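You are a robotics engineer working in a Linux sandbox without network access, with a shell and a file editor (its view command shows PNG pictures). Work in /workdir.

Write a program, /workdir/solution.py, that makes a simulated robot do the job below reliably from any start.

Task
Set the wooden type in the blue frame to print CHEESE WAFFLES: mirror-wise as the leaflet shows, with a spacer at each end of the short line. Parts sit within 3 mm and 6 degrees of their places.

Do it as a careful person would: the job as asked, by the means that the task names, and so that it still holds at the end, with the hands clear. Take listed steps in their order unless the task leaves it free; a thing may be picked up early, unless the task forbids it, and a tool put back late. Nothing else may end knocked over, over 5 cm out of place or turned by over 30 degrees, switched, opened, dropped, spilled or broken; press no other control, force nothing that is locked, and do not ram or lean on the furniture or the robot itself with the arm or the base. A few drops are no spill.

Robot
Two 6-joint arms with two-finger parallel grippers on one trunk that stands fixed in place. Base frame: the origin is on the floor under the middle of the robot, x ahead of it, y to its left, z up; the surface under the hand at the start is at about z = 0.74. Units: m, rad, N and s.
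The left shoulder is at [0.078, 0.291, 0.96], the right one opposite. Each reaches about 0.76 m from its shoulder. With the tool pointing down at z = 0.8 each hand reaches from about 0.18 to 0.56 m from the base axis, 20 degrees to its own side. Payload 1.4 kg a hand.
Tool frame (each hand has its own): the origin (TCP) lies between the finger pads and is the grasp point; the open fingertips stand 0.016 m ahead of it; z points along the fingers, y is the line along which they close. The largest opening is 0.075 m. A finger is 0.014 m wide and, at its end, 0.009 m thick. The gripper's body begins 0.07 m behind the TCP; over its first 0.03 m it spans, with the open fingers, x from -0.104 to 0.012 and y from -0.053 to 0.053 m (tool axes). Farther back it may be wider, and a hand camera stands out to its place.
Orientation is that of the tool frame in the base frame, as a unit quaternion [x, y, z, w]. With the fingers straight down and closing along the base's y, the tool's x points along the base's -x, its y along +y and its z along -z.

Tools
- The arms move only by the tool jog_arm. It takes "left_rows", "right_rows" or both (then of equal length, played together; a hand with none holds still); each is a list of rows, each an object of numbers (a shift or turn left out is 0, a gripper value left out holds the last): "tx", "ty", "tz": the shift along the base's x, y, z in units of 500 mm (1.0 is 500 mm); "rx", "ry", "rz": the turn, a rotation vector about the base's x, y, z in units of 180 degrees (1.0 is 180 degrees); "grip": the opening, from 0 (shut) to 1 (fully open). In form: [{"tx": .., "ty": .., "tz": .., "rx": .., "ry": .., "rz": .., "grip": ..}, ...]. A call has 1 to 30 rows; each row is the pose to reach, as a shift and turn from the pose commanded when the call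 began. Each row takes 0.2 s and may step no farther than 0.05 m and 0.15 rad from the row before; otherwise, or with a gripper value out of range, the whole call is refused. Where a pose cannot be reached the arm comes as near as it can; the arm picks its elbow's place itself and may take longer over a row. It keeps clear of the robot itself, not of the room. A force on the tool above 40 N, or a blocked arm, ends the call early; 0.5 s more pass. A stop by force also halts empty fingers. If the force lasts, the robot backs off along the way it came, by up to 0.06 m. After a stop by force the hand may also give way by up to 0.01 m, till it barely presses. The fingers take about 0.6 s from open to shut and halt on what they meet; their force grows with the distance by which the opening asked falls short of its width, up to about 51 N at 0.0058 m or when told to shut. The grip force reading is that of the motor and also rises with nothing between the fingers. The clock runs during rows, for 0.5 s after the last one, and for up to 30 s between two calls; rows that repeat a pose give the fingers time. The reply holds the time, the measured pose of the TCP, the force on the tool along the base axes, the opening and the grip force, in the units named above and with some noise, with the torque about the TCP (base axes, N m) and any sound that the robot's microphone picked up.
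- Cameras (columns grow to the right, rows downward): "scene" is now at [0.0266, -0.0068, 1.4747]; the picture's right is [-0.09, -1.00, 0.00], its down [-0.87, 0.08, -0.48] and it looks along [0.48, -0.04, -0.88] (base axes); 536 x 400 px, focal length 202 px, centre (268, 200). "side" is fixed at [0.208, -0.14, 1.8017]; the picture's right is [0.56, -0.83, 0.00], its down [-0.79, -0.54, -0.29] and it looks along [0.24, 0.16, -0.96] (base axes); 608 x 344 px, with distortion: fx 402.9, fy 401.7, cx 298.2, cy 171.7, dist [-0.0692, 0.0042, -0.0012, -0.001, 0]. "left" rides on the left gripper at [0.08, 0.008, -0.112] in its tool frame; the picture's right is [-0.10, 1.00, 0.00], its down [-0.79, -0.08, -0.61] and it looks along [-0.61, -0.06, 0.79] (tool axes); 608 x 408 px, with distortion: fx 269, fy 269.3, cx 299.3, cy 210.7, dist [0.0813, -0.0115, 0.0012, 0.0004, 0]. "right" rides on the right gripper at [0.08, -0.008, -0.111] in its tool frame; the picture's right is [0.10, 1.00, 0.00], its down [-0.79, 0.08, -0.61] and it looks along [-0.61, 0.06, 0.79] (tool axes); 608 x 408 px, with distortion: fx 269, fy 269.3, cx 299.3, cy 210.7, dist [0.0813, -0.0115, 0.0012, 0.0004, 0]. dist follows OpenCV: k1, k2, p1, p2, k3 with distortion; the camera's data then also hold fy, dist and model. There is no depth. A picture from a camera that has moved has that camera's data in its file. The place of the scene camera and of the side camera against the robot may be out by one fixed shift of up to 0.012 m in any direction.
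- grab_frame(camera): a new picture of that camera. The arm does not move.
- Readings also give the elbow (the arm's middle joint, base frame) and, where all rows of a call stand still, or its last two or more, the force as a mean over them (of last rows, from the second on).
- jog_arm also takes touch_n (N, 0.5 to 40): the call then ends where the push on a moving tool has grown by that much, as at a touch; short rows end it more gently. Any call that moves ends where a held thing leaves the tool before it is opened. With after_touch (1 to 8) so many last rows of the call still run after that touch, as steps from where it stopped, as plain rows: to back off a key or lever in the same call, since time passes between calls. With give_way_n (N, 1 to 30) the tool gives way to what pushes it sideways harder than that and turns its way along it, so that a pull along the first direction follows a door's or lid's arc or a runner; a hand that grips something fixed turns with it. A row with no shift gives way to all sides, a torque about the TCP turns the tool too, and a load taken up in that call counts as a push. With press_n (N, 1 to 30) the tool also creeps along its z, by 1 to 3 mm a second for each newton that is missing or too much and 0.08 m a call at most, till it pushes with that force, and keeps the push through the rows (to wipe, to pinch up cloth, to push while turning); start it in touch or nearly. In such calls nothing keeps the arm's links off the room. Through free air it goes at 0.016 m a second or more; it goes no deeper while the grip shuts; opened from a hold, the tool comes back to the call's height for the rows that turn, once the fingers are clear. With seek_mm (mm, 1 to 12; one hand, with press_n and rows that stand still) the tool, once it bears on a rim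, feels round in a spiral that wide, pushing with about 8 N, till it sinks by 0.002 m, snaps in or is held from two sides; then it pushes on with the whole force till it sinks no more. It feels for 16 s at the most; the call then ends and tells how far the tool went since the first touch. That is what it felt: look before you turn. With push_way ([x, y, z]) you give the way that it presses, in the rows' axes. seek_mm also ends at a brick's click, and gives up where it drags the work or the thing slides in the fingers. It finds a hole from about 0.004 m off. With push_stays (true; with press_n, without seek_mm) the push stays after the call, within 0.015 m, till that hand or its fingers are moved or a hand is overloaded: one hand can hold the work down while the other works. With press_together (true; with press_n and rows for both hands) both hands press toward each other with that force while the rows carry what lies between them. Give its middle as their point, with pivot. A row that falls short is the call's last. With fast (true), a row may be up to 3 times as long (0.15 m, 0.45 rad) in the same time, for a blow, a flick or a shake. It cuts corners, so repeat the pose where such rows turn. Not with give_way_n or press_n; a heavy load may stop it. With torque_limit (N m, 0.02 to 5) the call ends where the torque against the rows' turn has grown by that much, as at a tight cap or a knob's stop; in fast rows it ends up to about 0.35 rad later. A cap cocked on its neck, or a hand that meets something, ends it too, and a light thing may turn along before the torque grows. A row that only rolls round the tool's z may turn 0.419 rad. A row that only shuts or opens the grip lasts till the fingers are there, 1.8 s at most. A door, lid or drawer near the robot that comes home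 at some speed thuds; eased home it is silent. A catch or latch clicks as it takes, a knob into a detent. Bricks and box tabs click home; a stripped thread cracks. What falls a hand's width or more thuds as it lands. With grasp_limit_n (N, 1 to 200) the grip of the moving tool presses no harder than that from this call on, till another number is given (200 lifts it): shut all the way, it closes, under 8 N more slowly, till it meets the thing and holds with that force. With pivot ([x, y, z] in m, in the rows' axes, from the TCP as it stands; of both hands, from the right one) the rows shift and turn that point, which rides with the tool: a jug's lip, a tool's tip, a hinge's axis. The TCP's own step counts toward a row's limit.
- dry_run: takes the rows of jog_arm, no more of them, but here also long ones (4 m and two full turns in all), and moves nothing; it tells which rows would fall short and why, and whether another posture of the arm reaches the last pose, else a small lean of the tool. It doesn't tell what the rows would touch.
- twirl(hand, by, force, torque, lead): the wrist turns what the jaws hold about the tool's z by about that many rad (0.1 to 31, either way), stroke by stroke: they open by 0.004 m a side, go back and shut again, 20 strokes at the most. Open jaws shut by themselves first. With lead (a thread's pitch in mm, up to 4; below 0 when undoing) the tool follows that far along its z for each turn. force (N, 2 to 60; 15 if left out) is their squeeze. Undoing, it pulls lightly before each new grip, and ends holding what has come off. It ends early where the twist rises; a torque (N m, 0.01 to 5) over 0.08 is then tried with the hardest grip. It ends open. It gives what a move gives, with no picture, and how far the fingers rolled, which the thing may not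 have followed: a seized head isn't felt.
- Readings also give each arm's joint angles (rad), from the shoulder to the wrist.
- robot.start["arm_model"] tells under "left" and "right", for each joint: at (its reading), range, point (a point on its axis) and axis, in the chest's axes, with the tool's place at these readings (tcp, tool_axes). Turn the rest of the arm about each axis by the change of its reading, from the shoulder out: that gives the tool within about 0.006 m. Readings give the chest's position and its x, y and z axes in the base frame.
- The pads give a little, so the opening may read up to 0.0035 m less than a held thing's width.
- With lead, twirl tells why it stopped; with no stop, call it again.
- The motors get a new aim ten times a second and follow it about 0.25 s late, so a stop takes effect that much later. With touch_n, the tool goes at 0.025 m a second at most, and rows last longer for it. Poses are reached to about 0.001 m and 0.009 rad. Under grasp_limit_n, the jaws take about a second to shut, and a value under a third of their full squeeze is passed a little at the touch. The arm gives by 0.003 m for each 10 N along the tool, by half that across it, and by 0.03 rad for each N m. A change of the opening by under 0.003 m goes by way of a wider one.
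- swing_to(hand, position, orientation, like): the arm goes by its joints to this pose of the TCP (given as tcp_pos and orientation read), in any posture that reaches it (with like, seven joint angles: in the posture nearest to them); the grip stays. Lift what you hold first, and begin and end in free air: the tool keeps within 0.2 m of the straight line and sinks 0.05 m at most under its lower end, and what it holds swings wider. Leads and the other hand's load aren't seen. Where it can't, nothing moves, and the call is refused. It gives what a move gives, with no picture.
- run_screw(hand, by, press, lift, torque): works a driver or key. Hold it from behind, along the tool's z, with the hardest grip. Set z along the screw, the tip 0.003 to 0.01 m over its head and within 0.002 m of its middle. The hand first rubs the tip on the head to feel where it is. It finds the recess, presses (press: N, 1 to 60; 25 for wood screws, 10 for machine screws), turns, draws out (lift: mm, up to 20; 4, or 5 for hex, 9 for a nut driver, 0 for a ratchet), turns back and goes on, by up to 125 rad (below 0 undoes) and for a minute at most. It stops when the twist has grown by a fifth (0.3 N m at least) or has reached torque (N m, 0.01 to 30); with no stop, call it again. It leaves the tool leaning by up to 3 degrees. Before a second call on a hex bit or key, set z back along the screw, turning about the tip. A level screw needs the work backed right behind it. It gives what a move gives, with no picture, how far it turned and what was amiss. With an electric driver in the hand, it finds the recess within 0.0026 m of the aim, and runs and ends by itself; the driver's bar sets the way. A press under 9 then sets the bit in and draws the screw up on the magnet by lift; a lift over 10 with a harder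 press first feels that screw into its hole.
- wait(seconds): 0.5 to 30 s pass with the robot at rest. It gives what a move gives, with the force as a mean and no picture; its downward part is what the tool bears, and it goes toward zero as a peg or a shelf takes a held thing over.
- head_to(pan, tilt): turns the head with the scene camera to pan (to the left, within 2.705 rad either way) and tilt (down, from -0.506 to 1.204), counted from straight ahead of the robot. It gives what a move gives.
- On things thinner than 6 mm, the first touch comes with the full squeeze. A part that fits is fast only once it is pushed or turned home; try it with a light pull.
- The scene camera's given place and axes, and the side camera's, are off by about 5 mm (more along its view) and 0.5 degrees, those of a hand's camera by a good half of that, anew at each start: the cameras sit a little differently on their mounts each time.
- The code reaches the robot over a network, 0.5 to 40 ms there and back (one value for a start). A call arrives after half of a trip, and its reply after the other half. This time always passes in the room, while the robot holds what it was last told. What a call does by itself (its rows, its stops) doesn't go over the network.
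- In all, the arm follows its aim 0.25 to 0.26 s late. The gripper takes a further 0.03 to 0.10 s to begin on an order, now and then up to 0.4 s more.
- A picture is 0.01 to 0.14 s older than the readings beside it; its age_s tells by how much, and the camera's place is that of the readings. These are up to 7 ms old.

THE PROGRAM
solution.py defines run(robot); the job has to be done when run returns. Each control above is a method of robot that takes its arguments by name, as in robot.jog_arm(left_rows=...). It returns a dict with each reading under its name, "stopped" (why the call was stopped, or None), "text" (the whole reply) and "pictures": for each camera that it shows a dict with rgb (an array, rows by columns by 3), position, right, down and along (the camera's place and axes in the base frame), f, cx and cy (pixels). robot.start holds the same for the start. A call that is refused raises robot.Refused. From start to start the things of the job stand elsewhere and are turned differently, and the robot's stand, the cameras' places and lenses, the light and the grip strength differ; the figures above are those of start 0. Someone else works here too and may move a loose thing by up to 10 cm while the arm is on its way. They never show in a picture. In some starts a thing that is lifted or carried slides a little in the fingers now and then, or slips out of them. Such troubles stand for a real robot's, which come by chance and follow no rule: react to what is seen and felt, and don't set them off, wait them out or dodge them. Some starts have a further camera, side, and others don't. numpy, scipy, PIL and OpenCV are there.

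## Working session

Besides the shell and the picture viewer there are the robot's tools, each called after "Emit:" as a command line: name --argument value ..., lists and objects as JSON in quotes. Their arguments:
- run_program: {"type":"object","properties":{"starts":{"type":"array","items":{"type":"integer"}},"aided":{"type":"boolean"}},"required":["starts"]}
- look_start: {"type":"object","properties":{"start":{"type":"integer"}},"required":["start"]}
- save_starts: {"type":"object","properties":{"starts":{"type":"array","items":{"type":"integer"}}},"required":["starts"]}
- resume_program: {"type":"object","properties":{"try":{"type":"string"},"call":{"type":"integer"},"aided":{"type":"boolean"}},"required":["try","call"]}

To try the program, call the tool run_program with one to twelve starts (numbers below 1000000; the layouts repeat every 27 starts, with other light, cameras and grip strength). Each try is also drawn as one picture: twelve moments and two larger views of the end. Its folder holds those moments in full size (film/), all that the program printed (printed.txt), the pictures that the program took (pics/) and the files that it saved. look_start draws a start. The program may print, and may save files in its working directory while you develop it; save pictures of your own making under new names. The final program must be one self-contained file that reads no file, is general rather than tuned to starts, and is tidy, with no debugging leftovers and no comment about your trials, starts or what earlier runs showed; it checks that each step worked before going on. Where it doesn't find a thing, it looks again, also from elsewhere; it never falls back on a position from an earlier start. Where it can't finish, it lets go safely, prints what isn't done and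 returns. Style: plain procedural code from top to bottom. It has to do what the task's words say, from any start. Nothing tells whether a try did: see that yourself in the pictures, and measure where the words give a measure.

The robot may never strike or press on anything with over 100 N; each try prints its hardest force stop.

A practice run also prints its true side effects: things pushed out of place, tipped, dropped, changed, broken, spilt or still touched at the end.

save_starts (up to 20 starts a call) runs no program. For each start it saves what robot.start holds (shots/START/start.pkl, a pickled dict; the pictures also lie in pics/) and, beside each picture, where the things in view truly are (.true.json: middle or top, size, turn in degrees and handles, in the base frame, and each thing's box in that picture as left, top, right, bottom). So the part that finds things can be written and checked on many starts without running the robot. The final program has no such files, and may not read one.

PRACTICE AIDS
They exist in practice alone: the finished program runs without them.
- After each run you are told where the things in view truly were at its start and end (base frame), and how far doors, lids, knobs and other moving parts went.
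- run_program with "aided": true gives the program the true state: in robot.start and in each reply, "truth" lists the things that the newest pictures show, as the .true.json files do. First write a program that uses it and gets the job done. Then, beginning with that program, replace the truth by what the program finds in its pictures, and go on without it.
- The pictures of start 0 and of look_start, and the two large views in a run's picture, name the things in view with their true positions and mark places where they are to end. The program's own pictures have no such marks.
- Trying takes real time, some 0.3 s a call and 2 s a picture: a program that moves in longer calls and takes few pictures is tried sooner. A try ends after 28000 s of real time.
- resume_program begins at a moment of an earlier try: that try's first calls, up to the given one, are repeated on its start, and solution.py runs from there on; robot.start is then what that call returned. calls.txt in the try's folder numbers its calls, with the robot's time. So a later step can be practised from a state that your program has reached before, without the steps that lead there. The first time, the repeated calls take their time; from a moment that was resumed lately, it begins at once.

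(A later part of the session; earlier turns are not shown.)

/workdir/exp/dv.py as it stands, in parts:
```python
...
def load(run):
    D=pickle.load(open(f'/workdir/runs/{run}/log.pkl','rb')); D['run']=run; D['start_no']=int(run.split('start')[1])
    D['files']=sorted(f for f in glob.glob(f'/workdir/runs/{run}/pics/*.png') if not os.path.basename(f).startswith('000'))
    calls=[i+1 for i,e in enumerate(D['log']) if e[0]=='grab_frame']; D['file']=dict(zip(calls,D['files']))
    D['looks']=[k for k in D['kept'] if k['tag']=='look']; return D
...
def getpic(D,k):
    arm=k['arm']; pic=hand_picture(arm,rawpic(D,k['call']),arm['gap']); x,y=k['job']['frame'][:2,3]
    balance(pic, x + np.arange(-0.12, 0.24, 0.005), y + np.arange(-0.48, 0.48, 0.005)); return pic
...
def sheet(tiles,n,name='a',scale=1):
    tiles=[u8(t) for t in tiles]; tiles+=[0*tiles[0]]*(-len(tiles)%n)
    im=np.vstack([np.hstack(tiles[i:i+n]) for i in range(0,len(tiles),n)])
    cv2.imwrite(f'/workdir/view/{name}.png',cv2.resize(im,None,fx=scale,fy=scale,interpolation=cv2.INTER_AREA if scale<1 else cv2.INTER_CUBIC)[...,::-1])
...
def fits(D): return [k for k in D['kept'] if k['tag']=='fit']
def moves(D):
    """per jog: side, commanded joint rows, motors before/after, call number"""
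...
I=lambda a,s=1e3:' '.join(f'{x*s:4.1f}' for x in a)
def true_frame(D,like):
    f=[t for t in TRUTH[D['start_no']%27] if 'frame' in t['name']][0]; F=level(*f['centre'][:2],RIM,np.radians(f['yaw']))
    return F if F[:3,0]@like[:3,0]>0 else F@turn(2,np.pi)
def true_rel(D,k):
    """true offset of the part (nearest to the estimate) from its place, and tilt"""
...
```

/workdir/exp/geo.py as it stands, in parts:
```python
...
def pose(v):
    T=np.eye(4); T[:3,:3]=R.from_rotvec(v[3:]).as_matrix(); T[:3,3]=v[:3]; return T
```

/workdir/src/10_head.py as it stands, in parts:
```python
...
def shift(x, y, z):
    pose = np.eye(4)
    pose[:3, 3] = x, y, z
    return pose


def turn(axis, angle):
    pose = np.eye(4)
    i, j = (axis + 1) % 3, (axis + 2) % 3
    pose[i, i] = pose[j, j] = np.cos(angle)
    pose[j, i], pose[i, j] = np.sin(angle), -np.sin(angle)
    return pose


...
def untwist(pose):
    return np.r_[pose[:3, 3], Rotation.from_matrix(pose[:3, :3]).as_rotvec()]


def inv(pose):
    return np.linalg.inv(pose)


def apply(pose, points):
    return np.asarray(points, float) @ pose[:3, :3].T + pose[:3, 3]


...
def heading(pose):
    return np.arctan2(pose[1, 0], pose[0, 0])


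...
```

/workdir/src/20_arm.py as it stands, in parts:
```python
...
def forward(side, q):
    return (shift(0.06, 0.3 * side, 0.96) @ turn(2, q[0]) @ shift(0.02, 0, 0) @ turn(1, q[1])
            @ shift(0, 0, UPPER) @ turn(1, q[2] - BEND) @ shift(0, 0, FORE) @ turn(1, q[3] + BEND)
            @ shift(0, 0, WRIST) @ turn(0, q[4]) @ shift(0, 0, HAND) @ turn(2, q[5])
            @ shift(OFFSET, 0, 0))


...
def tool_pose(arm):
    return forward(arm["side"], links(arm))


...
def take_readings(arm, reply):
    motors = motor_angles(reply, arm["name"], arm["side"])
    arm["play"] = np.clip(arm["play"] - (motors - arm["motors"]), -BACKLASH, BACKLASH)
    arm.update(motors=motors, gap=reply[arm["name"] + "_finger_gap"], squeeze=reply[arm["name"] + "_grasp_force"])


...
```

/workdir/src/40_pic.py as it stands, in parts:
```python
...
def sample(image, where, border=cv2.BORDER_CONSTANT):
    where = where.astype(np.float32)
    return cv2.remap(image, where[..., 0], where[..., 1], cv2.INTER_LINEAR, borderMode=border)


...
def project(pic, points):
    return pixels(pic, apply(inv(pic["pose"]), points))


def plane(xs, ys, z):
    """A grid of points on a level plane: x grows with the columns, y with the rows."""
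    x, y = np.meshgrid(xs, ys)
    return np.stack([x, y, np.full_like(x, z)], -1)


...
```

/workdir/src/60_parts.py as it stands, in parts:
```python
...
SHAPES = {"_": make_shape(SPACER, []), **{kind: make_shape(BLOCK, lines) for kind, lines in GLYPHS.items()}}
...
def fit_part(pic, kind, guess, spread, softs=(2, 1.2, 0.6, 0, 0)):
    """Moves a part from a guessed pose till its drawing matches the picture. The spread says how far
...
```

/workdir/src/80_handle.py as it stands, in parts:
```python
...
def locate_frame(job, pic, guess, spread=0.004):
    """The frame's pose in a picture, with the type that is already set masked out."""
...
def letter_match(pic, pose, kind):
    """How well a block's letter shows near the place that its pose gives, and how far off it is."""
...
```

```bash
cd /workdir/exp && cat > z5.py <<'EOF'
from dv import *
for a in sys.argv[2:]:
    s,c0,c1=map(int,a.split(':')); D=load(f'{sys.argv[1]}_start{s}')
    k=[k for k in fits(D) if k['stage']=='held' and k['call']<=c0+1][-1]; arm=dict(k['arm']); held=inv(tool_pose(arm))@k['guess']
    print(s,'frame',k['frame'][:2,3]*1e3,np.degrees(heading(k['frame'])).round(),'held',untwist(inv(held))[:3]*1e3,'offset',I(arm['offset']))
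    for m in moves(D):
        if c0<=m['call']<=c1:
            take_readings(arm,D['log'][m['call']-1][2]); P=inv(k['frame']@k['place']['pose'])@tool_pose(arm)@held
            print(' ',m['call'],'q',I(m['q1'],1),'| cmd-q',I(m['cmd'][-1]-m['q1']),'| F',I(m['force']@k['frame'][:3,:3],1),'| part',I(P[:3,3]),I(np.degrees(untwist(P)[3:]),1))
EOF
python3 z5.py 016 49:487:492 42:239:244 32:244:249 44:204:209
```

```text
49 frame [ 505.28 -119.23] -66.0 held [ 2.97 -0.25 22.96] offset 18.7  0.2  2.3 -4.8 26.2 52.9
  488 q  0.6  0.7  1.8  0.4  0.0 -1.5 | cmd-q -8.0 -31.1 17.7 -20.9 -10.3 -13.2 | F -1.9  7.1 -2.3 | part -6.2  4.9 19.8 16.3  0.3  0.1
  489 q  0.6  0.7  1.8  0.4  0.0 -1.5 | cmd-q -4.9 54.6 20.3 -52.2  6.5 12.3 | F -1.3 -1.5 11.2 | part -4.6  3.9 10.5 16.3 -0.2  0.1
  490 q  0.6  0.6  1.9  0.3  0.0 -1.4 | cmd-q  5.8 -22.3  8.6 18.0 -2.2 13.1 | F -0.2  7.6 -2.9 | part -4.4 -5.8 11.9 18.4 -0.3 -0.0
  491 q  0.6  0.9  1.4  0.9 -0.0 -1.5 | cmd-q -12.0 60.5 -14.1 -39.3 -21.1 -22.5 | F  0.6 -11.4  8.4 | part -5.3 -4.7  7.2 -0.3 -0.4 -0.2
  492 q  0.6  0.9  1.3  1.0 -0.0 -1.5 | cmd-q  7.0 -33.3 -19.6 12.3 -8.1 -11.1 | F  1.0 -0.5 -3.3 | part -9.2  0.7 29.8  0.0  0.4  0.2
42 frame [ 507.   -130.47] -95.0 held [ 6.8   0.06 24.04] offset -49.1 18.5  1.2 47.4 -7.9 -94.7
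  240 q  0.4  0.8  1.5  0.3 -0.2 -1.0 | cmd-q -3.7 -37.4 15.5 -23.5 -11.4 -11.8 | F -5.9  8.6 -2.7 | part -4.6  4.1 18.2 15.9 -0.0  0.1
  241 q  0.4  0.8  1.5  0.3 -0.2 -1.0 | cmd-q -0.4 46.9 20.8 -45.2 11.8  9.0 | F -0.0  0.8  9.5 | part -4.4  5.2  8.8 16.2 -0.0 -0.3
  242 q  0.5  0.7  1.6  0.2 -0.2 -1.0 | cmd-q 13.9 -31.2 24.9 11.3 -0.7 22.8 | F -3.9  9.8 -2.8 | part -5.5 -0.8 13.1 18.9  0.3 -0.3
  243 q  0.4  1.0  1.2  0.7 -0.4 -1.0 | cmd-q -3.8 40.0 -15.1 30.6 -21.1 -8.4 | F  3.8 -10.0  3.0 | part -7.0 -5.7  8.7  2.1  0.5  0.2
  244 q  0.4  1.0  1.0  0.9 -0.4 -1.0 | cmd-q -4.1 -39.1 -6.0  0.5 -16.7 11.8 | F -0.3 -1.3 -3.7 | part -9.2 -0.1 32.2 -0.0 -0.2 -0.1
32 frame [324.16  -0.3 ] -56.0 held [-9.74 -0.07 30.06] offset  0.5 -0.9  5.2 -11.3 29.5 -22.7
  244 q  0.8  0.6  2.0  0.3 -0.3  1.8 | cmd-q -17.6 -26.4 19.7  9.5  4.5 -16.4 | F -4.4  6.7 -3.9 | part  3.2  1.8 20.9 15.9  1.3  0.5
  245 q  0.8  0.6  2.0  0.2 -0.3  1.8 | cmd-q  5.1 34.5 22.9 -40.4 18.5 12.1 | F  1.2 -1.3  7.2 | part  0.3  3.6  5.1 16.0  0.6  0.1
  246 q  0.8  0.6  2.1  0.1 -0.2  1.8 | cmd-q  9.4 -26.1 25.1 24.3  8.4  9.1 | F -0.8  8.6 -2.9 | part  0.8 -0.7  7.4 18.8  0.7 -0.5
  247 q  0.8  0.7  1.7  0.6 -0.3  1.8 | cmd-q -5.2 39.7 -8.0 37.9 -12.3 -14.8 | F  0.1 -7.3  4.3 | part  0.7 -0.9  7.2  2.9  0.9 -0.3
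  248 q  0.8  0.8  1.6  0.7 -0.3  1.8 | cmd-q -7.3 55.6 -1.3 -29.0 22.5 -9.1 | F  1.9 -9.9  9.3 | part  1.3  0.3  7.0  0.5  0.6  0.1
  249 q  0.8  0.7  1.6  0.8 -0.3  1.8 | cmd-q  7.3 -32.7 -18.3  9.4  9.1 11.3 | F  0.9  0.2 -4.3 | part -0.9 -2.5 25.6 -0.7 -0.1 -0.1
44 frame [ 372.13 -175.91] -95.0 held [ 2.99  0.03 27.16] offset 44.3 -11.9 16.9 -64.4 12.2  1.0
  204 q  0.5  0.5  2.1  0.4  0.1 -1.0 | cmd-q -0.6 43.0 23.5 -58.0 11.8 14.0 | F -0.5 -2.1 11.5 | part -4.7  2.0  5.8 15.9 -0.2 -0.1
  205 q  0.5  0.4  2.2  0.3  0.2 -1.0 | cmd-q 15.7 -19.6 19.3 14.9 -9.2 25.9 | F -2.1  6.9 -2.7 | part -5.6 -1.3  7.6 19.0  0.2 -0.3
  206 q  0.4  0.6  1.9  0.7  0.0 -1.0 | cmd-q -3.0 27.7 -10.0 44.9 -26.6 -6.1 | F  2.8 -5.2  1.9 | part -8.6 -1.4  0.7  2.7  0.6  0.2
  207 q  0.4  0.6  1.8  0.7 -0.0 -1.0 | cmd-q -10.4 42.1 -0.1 -50.9 -12.4 -20.5 | F  1.2 -7.4  7.6 | part -9.2  0.8 -0.1  0.7  0.3 -0.1
  208 q  0.4  0.6  1.9  0.7 -0.0 -1.1 | cmd-q -20.5 -17.2 21.4 -13.0 29.5 -21.5 | F -6.1  5.1  0.3 | part  0.0  0.5 -0.7  0.5  2.0  0.4
  209 q  0.4  0.6  1.8  0.7 -0.0 -1.1 | cmd-q  0.8 31.5 -4.1 -4.9 18.0 10.6 | F  2.9 -7.5  4.5 | part -1.1  0.9 -0.1  0.2  0.4  0.1
```

```bash
cd /workdir/exp && cat > z6.py <<'EOF'
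from dv import *
A=pickle.load(open('ins.pkl','rb'))
runs=sorted({a['run'] for a in A})
for r in runs:
    print(r[9:],'|',' '.join(f"{a['kind']}{a['bias'][0]*1e3:.0f},{a['bias'][2]*1e3:.0f}/{a['hf'][0]*1e3:.0f},{a['hf'][1]*1e3:.0f},{np.degrees(a['hf'][2]):.0f}" for a in A if a['run']==r))
B=np.array([np.r_[a['bias'][[0,2]],a['hf'][:2]] for a in A if a['kind']!='_'])*1e3; B=B[np.isfinite(B).all(1)]
print(np.corrcoef(B.T), B.std(0), (B[:,:2]-B[:,2:]).std(0),(B[:,:2]-B[:,2:]).mean(0))
B=np.array([np.r_[a['bias'][[0,2]],a['hf'][:2]] for a in A if a['kind']=='_'])*1e3; B=B[np.isfinite(B).all(1)]
print(np.corrcoef(B.T), B.std(0), (B[:,:2]-B[:,2:]).std(0),(B[:,:2]-B[:,2:]).mean(0))
EOF
python3 sm.py 016 -b >/dev/null; python3 z6.py
```

```text
108 | _0,2/-0,-1,2 C1,0/-1,-2,1 H1,3/-3,-3,1 E1,2/-1,-3,-2 E-1,1/-0,0,-1 S-0,0/-1,-1,2 E-0,-0/1,-2,-1 _-1,0/-3,3,6 W0,-3/1,-4,0 W1,-4/2,-3,-1 A-2,-3/-3,-6,-2 F-1,0/-3,-2,1 F-1,-1/0,-2,1 L-1,-1/-1,-2,-1 E-1,-4/-1,-3,5 S0,0/-2,-2,-1
31 | _2,3/1,1,0 C1,0/-1,-3,-1 H-1,3/-4,-3,3 E1,1/-2,-1,2 E1,1/-2,-2,-2 S1,0/-3,-4,-2 E-1,-0/-5,-4,-1
32 | _1,0/4,-3,-2 C-2,1/1,-1,2 H-2,1/2,-2,2 E-1,2/1,-1,1 E1,-2/-1,-3,-2 S1,-1/-1,-3,-1 E-0,1/0,-0,-1 _-1,0/-1,0,0 _-1,-0/-1,2,-2 _-2,1/-0,1,-2 _0,2/-1,0,9
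35 | _-1,0/-1,2,-1 C1,-0/-1,-4,-1 H1,1/-3,-5,-3 E-1,2/1,0,-3 E3,2/2,2,0 S1,0/-2,-1,0 E1,2/-2,-3,-1 _-2,3/0,1,3 W-1,-2/-1,-2,5 A1,-1/1,-1,-1 F0,0/1,-1,-1 F-2,-0/-4,-2,4 L2,1/-2,-1,1 E2,0/4,-2,-4 S-1,-3/-1,-2,0
36 | _0,-0/0,1,-2 C3,1/0,-2,-1 H0,1/-4,-3,-2 E-2,-3/-1,-1,1 E-0,1/1,-0,-1 E-0,1/1,-0,-1 S0,0/-1,-1,0 E-1,-0/2,-1,2 _2,-2/3,-2,-4 W-2,-1/-3,-6,-3 A-1,-0/-0,-0,0 A-1,0/1,-2,1 F0,-2/2,-2,-1 F-2,1/1,-1,-0 L1,-1/-0,-2,-0 E-1,0/-0,-1,2 S-1,-1/1,-1,-1
37 | _0,0/-2,-4,0 C1,2/-1,-2,-0 H1,1/-2,-4,-3 E0,-2/-1,-2,-1 E1,1/-2,-3,-2 S1,1/-1,-0,1 E2,0/-0,-1,-2 _-4,1/-3,-0,4
39 | _1,-0/-0,-1,1 C1,1/-2,-1,-0 H2,1/-1,-1,-1 E-1,-1/-0,-3,-2 E0,1/-0,-2,-1 S-0,-0/-0,-1,0 E1,2/1,2,-0 _-0,0/0,1,-6 W-2,-1/-4,-5,2 A-1,0/1,-1,1 F-3,-1/-2,-1,5 F6,-0/0,-0,0 L-2,1/1,-0,2 E2,1/-0,-1,-0 S0,-0/1,-1,0
42 | _-0,-0/-2,-2,2 C-2,0/0,-1,0 H2,2/-2,-0,-0 E1,1/0,-1,0 E1,0/-1,-1,1 S3,1/0,-0,1 S3,2/0,-0,1 S3,1/0,-0,0 S2,-1/2,-0,-2 E2,-0/0,-0,1 _5,7/-1,1,5 _5,7/-0,2,2 _5,6/1,2,2 _2,1/-1,-1,-1 _2,1/-1,-1,-1 _2,1/-1,-1,-2 _1,0/-2,-2,-1 W1,-0/-1,-1,0 A0,0/-2,-1,2 F0,0/-1,-3,-2 F1,0/-2,-3,-0 L1,2/-0,1,2 E1,2/-2,-1,1 S0,-0/-1,-1,-0
43 | _-1,1/-2,-1,0 C-0,1/-2,-3,0 H1,2/-2,-4,-2 E-2,1/-2,-1,6 E1,-1/2,-4,1 S1,1/-0,-0,-0 E1,3/-0,2,2 _-1,1/0,0,-2 _-0,2/-1,0,3 _0,0/-1,0,-1 _-1,0/1,-2,2 W-0,-0/-2,-5,-1 A0,-0/0,-2,0 F1,3/-1,-1,0 F1,4/-1,0,1 L-0,2/-1,-0,0 E1,2/-0,-1,-2 S1,-0/-1,-2,-2
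44 | _-1,0/1,-3,0 C0,2/1,-0,-2 H1,1/-3,-4,-3 E0,1/-2,-2,2 E3,2/1,1,0 S-0,-1/-1,-2,1 E3,3/1,1,-1 _0,1/-1,-1,-1 W-1,-1/-3,-5,-2 W1,-4/-1,-2,5 A2,-3/3,-5,2 F3,3/-1,-1,1 F3,2/-1,-0,-0 L4,2/0,-2,-3 E0,0/-2,-2,1 S3,-2/3,-1,-9
49 | _-0,-0/-3,-6,-1 C1,1/-3,-3,-1 H1,1/-3,-5,-1 E-0,2/-4,-4,1 E-1,1/2,-1,-2 S-0,1/-0,2,-2 E1,0/3,-2,-2 _-1,-2/-2,-1,4 W-1,-1/-0,-0,1 A1,-1/-3,-6,-3 F-1,-1/-1,-0,0 F0,0/-3,-3,-1 L1,-2/3,-2,-3 E1,2/-2,-3,-1 E1,2/-2,-3,-1 E1,1/-2,-3,-1 E0,-1/2,-2,3 S-2,1/-1,0,0
51 | _0,-0/-1,-5,-6 C0,2/-0,-0,1 H1,2/-3,-3,-2 E2,1/1,-0,-2 E0,1/-0,1,1 S2,1/-1,-2,-2 E2,2/-1,-2,-2 _3,3/1,1,0 W-2,-3/-3,-5,-1 A2,0/0,-2,-2 F0,1/-0,1,2 F1,2/0,2,2 L1,1/-0,1,1 E0,2/-2,-1,1 S1,-1/-0,-2,-3
[[ 1.    0.27  0.22  0.19]
 [ 0.27  1.   -0.1   0.41]
 [ 0.22 -0.1   1.    0.47]
 [ 0.19  0.41  0.47  1.  ]] [1.39 1.49 1.64 1.67] [1.9  1.72] [1.1  2.02]
[[1.   0.66 0.29 0.16]
 [0.66 1.   0.05 0.49]
 [0.29 0.05 1.   0.06]
 [0.16 0.49 0.06 1.  ]] [1.92 2.07 1.46 1.96] [2.04 2.05] [0.95 1.6 ]
```

```bash
cd /workdir/exp && cat > z7.py <<'EOF'
from dv import *
R=[]
for run in sorted(glob.glob(f'/workdir/runs/{sys.argv[1]}*')):
    D=load(os.path.basename(run)); M={m['call']:m for m in moves(D)}
    for i,(n,k,r) in enumerate(D['log']):
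        if 'grasp_limit_n' in k and all(c in M for c in (i-1,i,i+1,i+2,i+3)):
            s=M[i+1]['side']; z=[forward(s,M[c]['q1'])[:3,3]*1e3 for c in (i-1,i,i+1,i+2)]
            p=forward(s,M[i]['q1']); rad=np.hypot(p[0,3]-.06,p[1,3]-.3*s)
            R.append((rad*1e3,z[1][2]-z[0][2],z[2][2]-z[1][2],z[3][2]-z[2][2],np.linalg.norm((z[3]-z[1])[:2]),*((M[i]['cmd'][-1]-M[i]['q1'])[1:4]*1e3),*((M[i+2]['cmd'][-1]-M[i+2]['q1'])[1:4]*1e3)))
R=np.array(R)
for a,b in ((0,300),(300,400),(400,500),(500,800)):
    S=R[(R[:,0]>a)&(R[:,0]<=b)]; print(len(S),I(S.mean(0),1),'|',I(S.std(0),1))
import re
G=np.array([[float(x) for x in m[1].split()] for f in glob.glob(f'/workdir/runs/{sys.argv[1]}*/notes.txt') for m in re.finditer(r'gripped \S+ \[(.*)\]',open(f).read())])
print(G.mean(0),G.std(0),np.percentile(G[:,2],[2,10,50,90,98]))
EOF
python3 z7.py 016; grep -B6 "gripped" ../runs/016_start49/notes.txt | grep -A6 "47[0-9] \|48[0-9] " | head -20
```

```text
30 240.1 -14.1 -0.6 -0.0  1.3 14.7 11.2 -19.1 13.1  9.9 -15.0 | 33.8  6.0  0.6  0.1  1.3 10.7 14.3 16.8 10.4 13.6 15.6
55 357.1 -14.5 -0.8 -0.0  0.9 16.9 12.8 -15.4 15.8 10.7 -12.7 | 32.3  6.0  0.8  0.2  0.8 17.7 15.4 14.4 16.6 14.3 14.2
114 452.5 -15.3 -1.1 -0.0  1.0 24.1 11.5 -12.8 22.8  8.8 -9.5 | 30.6  4.9  1.1  0.2  0.8 11.4 13.3 12.5 10.9 11.5 10.9
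61 557.4 -13.9 -1.4 -0.0  1.1 25.4  4.6 -11.6 23.6  2.1 -7.5 | 48.1  6.8  1.8  0.3  0.7 15.6 19.0 13.4 14.6 17.2 11.3
[ 0.18 -0.02 -0.22 -0.49 -0.36 -0.28] [1.36 1.17 6.87 5.4  6.42 4.25] [-18.    -1.8    0.9    2.7    4.52]
[470 886s]   gripped 26.8 [ 1.3  0.2  2.8 -0.4 -5.7 -0.1]
[476 896s] PLAN E right True 0.0315 0.0 0.0
[479 904s]   pinpoint 0.95 [ 1.  2. -4. 25.]
[480 906s]    settle [ 1.5  0.2  1.1 -0.5 -2.7 -1.1]
[483 910s]   gripped 27.0 [ 2.4  1.8  6.2  8.9 -7.7 -1.1]
--
[506 959s]    edge -5.0 6.1 -2.4
[507 965s]    edge -8.1 -1.7 21.2
[507 965s]   NOT IN
[512 972s] PLAN E left True 1.298 -24.0 0.0
[515 981s]   pinpoint 0.91 [-0. -6. -2. 11.]
```

```bash
cd /workdir/exp && cat > z4.py <<'EOF'
from dv import *
R=[]
def lean(pic,pose,kind):
    x=letter_match(pic,pose,kind)[1] if kind!='_' else 0
    out=[]
    for way in (-1,0,1):
        g=pose@shift(x,-way*.0005,abs(way)*.0015)@turn(0,-way*.11)
        f=fit_part(pic,kind,g,(.002,.0004 if way==0 else .0002,.0003,.005,.005,.02),(.6,0,0))
        out.append(f['explained'] if f else 0)
    f=fit_part(pic,kind,pose@shift(x,0,0),(.002,.003,.0007,.1,.005,.02),(1.2,.6,0,0,0,0))
    return out,apply(inv(pose)@f['pose'],(0,0,SHAPES[kind]['size'][2]))[1]*1e3 if f else 0
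for run in sorted(glob.glob(f'/workdir/runs/{sys.argv[1]}*')):
    D=load(os.path.basename(run))
    for k in fits(D):
        if k['stage']!='seated': continue
        pic=getpic(D,k); pose=k['frame']@k['place']['pose']; kind=k['kind']; tr,tilt=true_rel(D,k)
        e,y=lean(pic,pose,kind); u=1-np.array(e)
        R.append((kind,tilt,min(u[0],u[2])/u[1],y,tr[1]*1e3,e[1],D['run'][9:],k['call']))
for r in R:
    if r[1]>2 or r[2]<1.0 or abs(r[3])>.8: print(r[0],r[1],np.round(r[2:6],2),*r[6:])
for sp in (0,1):
    A=np.array([r[2:6] for r in R if r[1]<=2 and (r[0]=='_')==sp]); print(len(A),A.mean(0),A.std(0),np.corrcoef(A[:,1],A[:,2])[0,1])
EOF
time python3 z4.py 016
```

```text
C 0 [ 0.91  0.08 -0.87  0.79] 36 138
C 0 [ 0.98 -0.61  0.04  0.79] 37 123
W 0 [0.91 0.55 0.44 0.72] 42 461
_ 0 [ 0.83 -0.94 -0.4   0.86] 43 103
_ 7 [0.96 1.32 0.27 0.9 ] 44 151
W 6 [0.56 1.43 1.11 0.79] 44 338
A 6 [0.78 1.37 1.02 0.85] 44 410
E 0 [4.13 0.95 1.47 0.94] 49 244
F 0 [4.27 0.83 0.28 0.95] 49 378
L 0 [2.85 0.86 0.51 0.94] 49 463
134 [ 1.71  0.23 -0.12  0.78] [0.74 0.33 0.44 0.12] 0.2848924397141469
22 [ 1.61  0.03 -0.14  0.82] [0.65 0.38 0.59 0.1 ] 0.37206047066419523
real	1m58.522s
user	1m29.238s
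sys	0m0.764s
```

```bash
cd /workdir/exp && cat > z8.py <<'EOF'
from dv import *
T=[]
for s in (108,35,36,39,42,43,44,49,51):
    D=load(f'016_start{s}'); k=D['looks'][-1]; pic=getpic(D,k); job=k['job']
    F=locate_frame(job,pic,job['frame']); 
    if F is None: print(s,'no frame'); continue
    eye=(inv(F)@pic['pose'])[:3,3]; TF=true_frame(D,F)
    tr=[apply(inv(TF),t['centre']) for t in D['log'][k['call']-1][2]['truth'] if 'frame' not in t['name']]
    ys=[];ty=[]
    for p in job['places']:
        pose=F@p['pose']; kind=p['kind']; x=letter_match(pic,pose,kind)[1] if kind!='_' else 0
        f=fit_part(pic,kind,pose@shift(x,0,0),(.002,.003,.0007,.1,.005,.02),(1.2,.6,0,0,0))
        ys.append(apply(inv(pose)@f['pose'],(0,0,SHAPES[kind]['size'][2]))[1] if f else np.nan)
        t=min(tr,key=lambda t:np.linalg.norm(t[:2]-p['pose'][:2,3])); ty.append(t[1]-p['pose'][1,3])
    print(s,I(eye),'| dF',I(untwist(inv(job['frame'])@F))); print('    ',I(ys))
    v=sample(pic['rgb'],project(pic,apply(F,plane(np.arange(-.11,.11,.0005),np.arange(.07,-.07,-.0005),.0134))))
    T.append(v)
sheet(T,3)
EOF
time python3 z8.py
```

```text
108 94.0 -70.5 240.9 | dF  2.5  2.1 -0.2 -0.7 -0.3  5.4
      0.2  0.1  0.2 -0.2 -0.0  0.4  0.2 -0.0  0.1  0.5  0.5  0.7  0.6  0.5  0.6
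35 44.8 -44.7 243.4 | dF  1.9 -1.2 -1.2 -6.1  1.0  6.6
      0.4  0.5  0.5  0.5  0.6  0.5  0.4  0.5 -0.3 -0.3 -0.0 -0.1  0.2 -0.0  0.2
36 16.6 -137.9 244.8 | dF  5.2 -0.2 -0.2 -6.2 -1.1  0.4
      0.2 -0.4 -0.1 -0.2 -0.7 -0.4 -0.0  0.2  0.1 -0.1 -0.3  0.2  0.3  0.5  0.5
39 -5.3 -140.3 240.7 | dF -0.8  0.6 -0.2 -2.8 -0.4 -0.9
      0.4  0.0  0.6  0.2  0.1 -0.2 -0.1 -0.3 -0.2  0.2 -0.0 -0.3  0.2  0.0 -0.1
42 14.9 -132.9 238.0 | dF  3.2  1.8  1.3  2.9  4.9  4.2
     -0.6 -0.1  0.3  0.1  0.7  0.1  0.2  0.2  0.5 -0.3 -0.1 -0.3  0.1  0.4  0.7
43 66.1  6.3 302.4 | dF  1.1  1.3 -0.4 -1.3 -2.8  0.2
     -0.2 -0.3  0.1  0.1  0.1  0.0  0.1 -0.1 -0.2 -0.0 -0.1  0.3  0.3  0.1 -0.3
44 85.7 -87.6 299.9 | dF -0.9 -0.6 -0.4 -1.6 -0.8  2.9
     -0.2  0.4  0.5 -0.0  0.3  0.7  0.6  0.6  0.3  0.1 -0.1  0.0  0.2  0.2  0.2
49 29.7 -153.1 236.1 | dF -0.8 -0.9 -0.6 -5.3 -0.6 -0.3
     -0.0  0.0  0.0 -0.2 -0.1 -0.4  0.1 -0.5 -0.2  0.2  0.0 -0.1 -0.1  0.0  0.1
51 66.8 12.0 301.1 | dF  1.6  0.9 -0.5 -1.6 -3.5  1.8
      0.1 -0.0 -0.1 -0.1 -0.0  0.1  0.2 -0.0 -0.1  0.1 -0.2 -0.0  0.3  0.2  0.1
real	0m27.125s
user	0m20.981s
sys	0m0.338s
```

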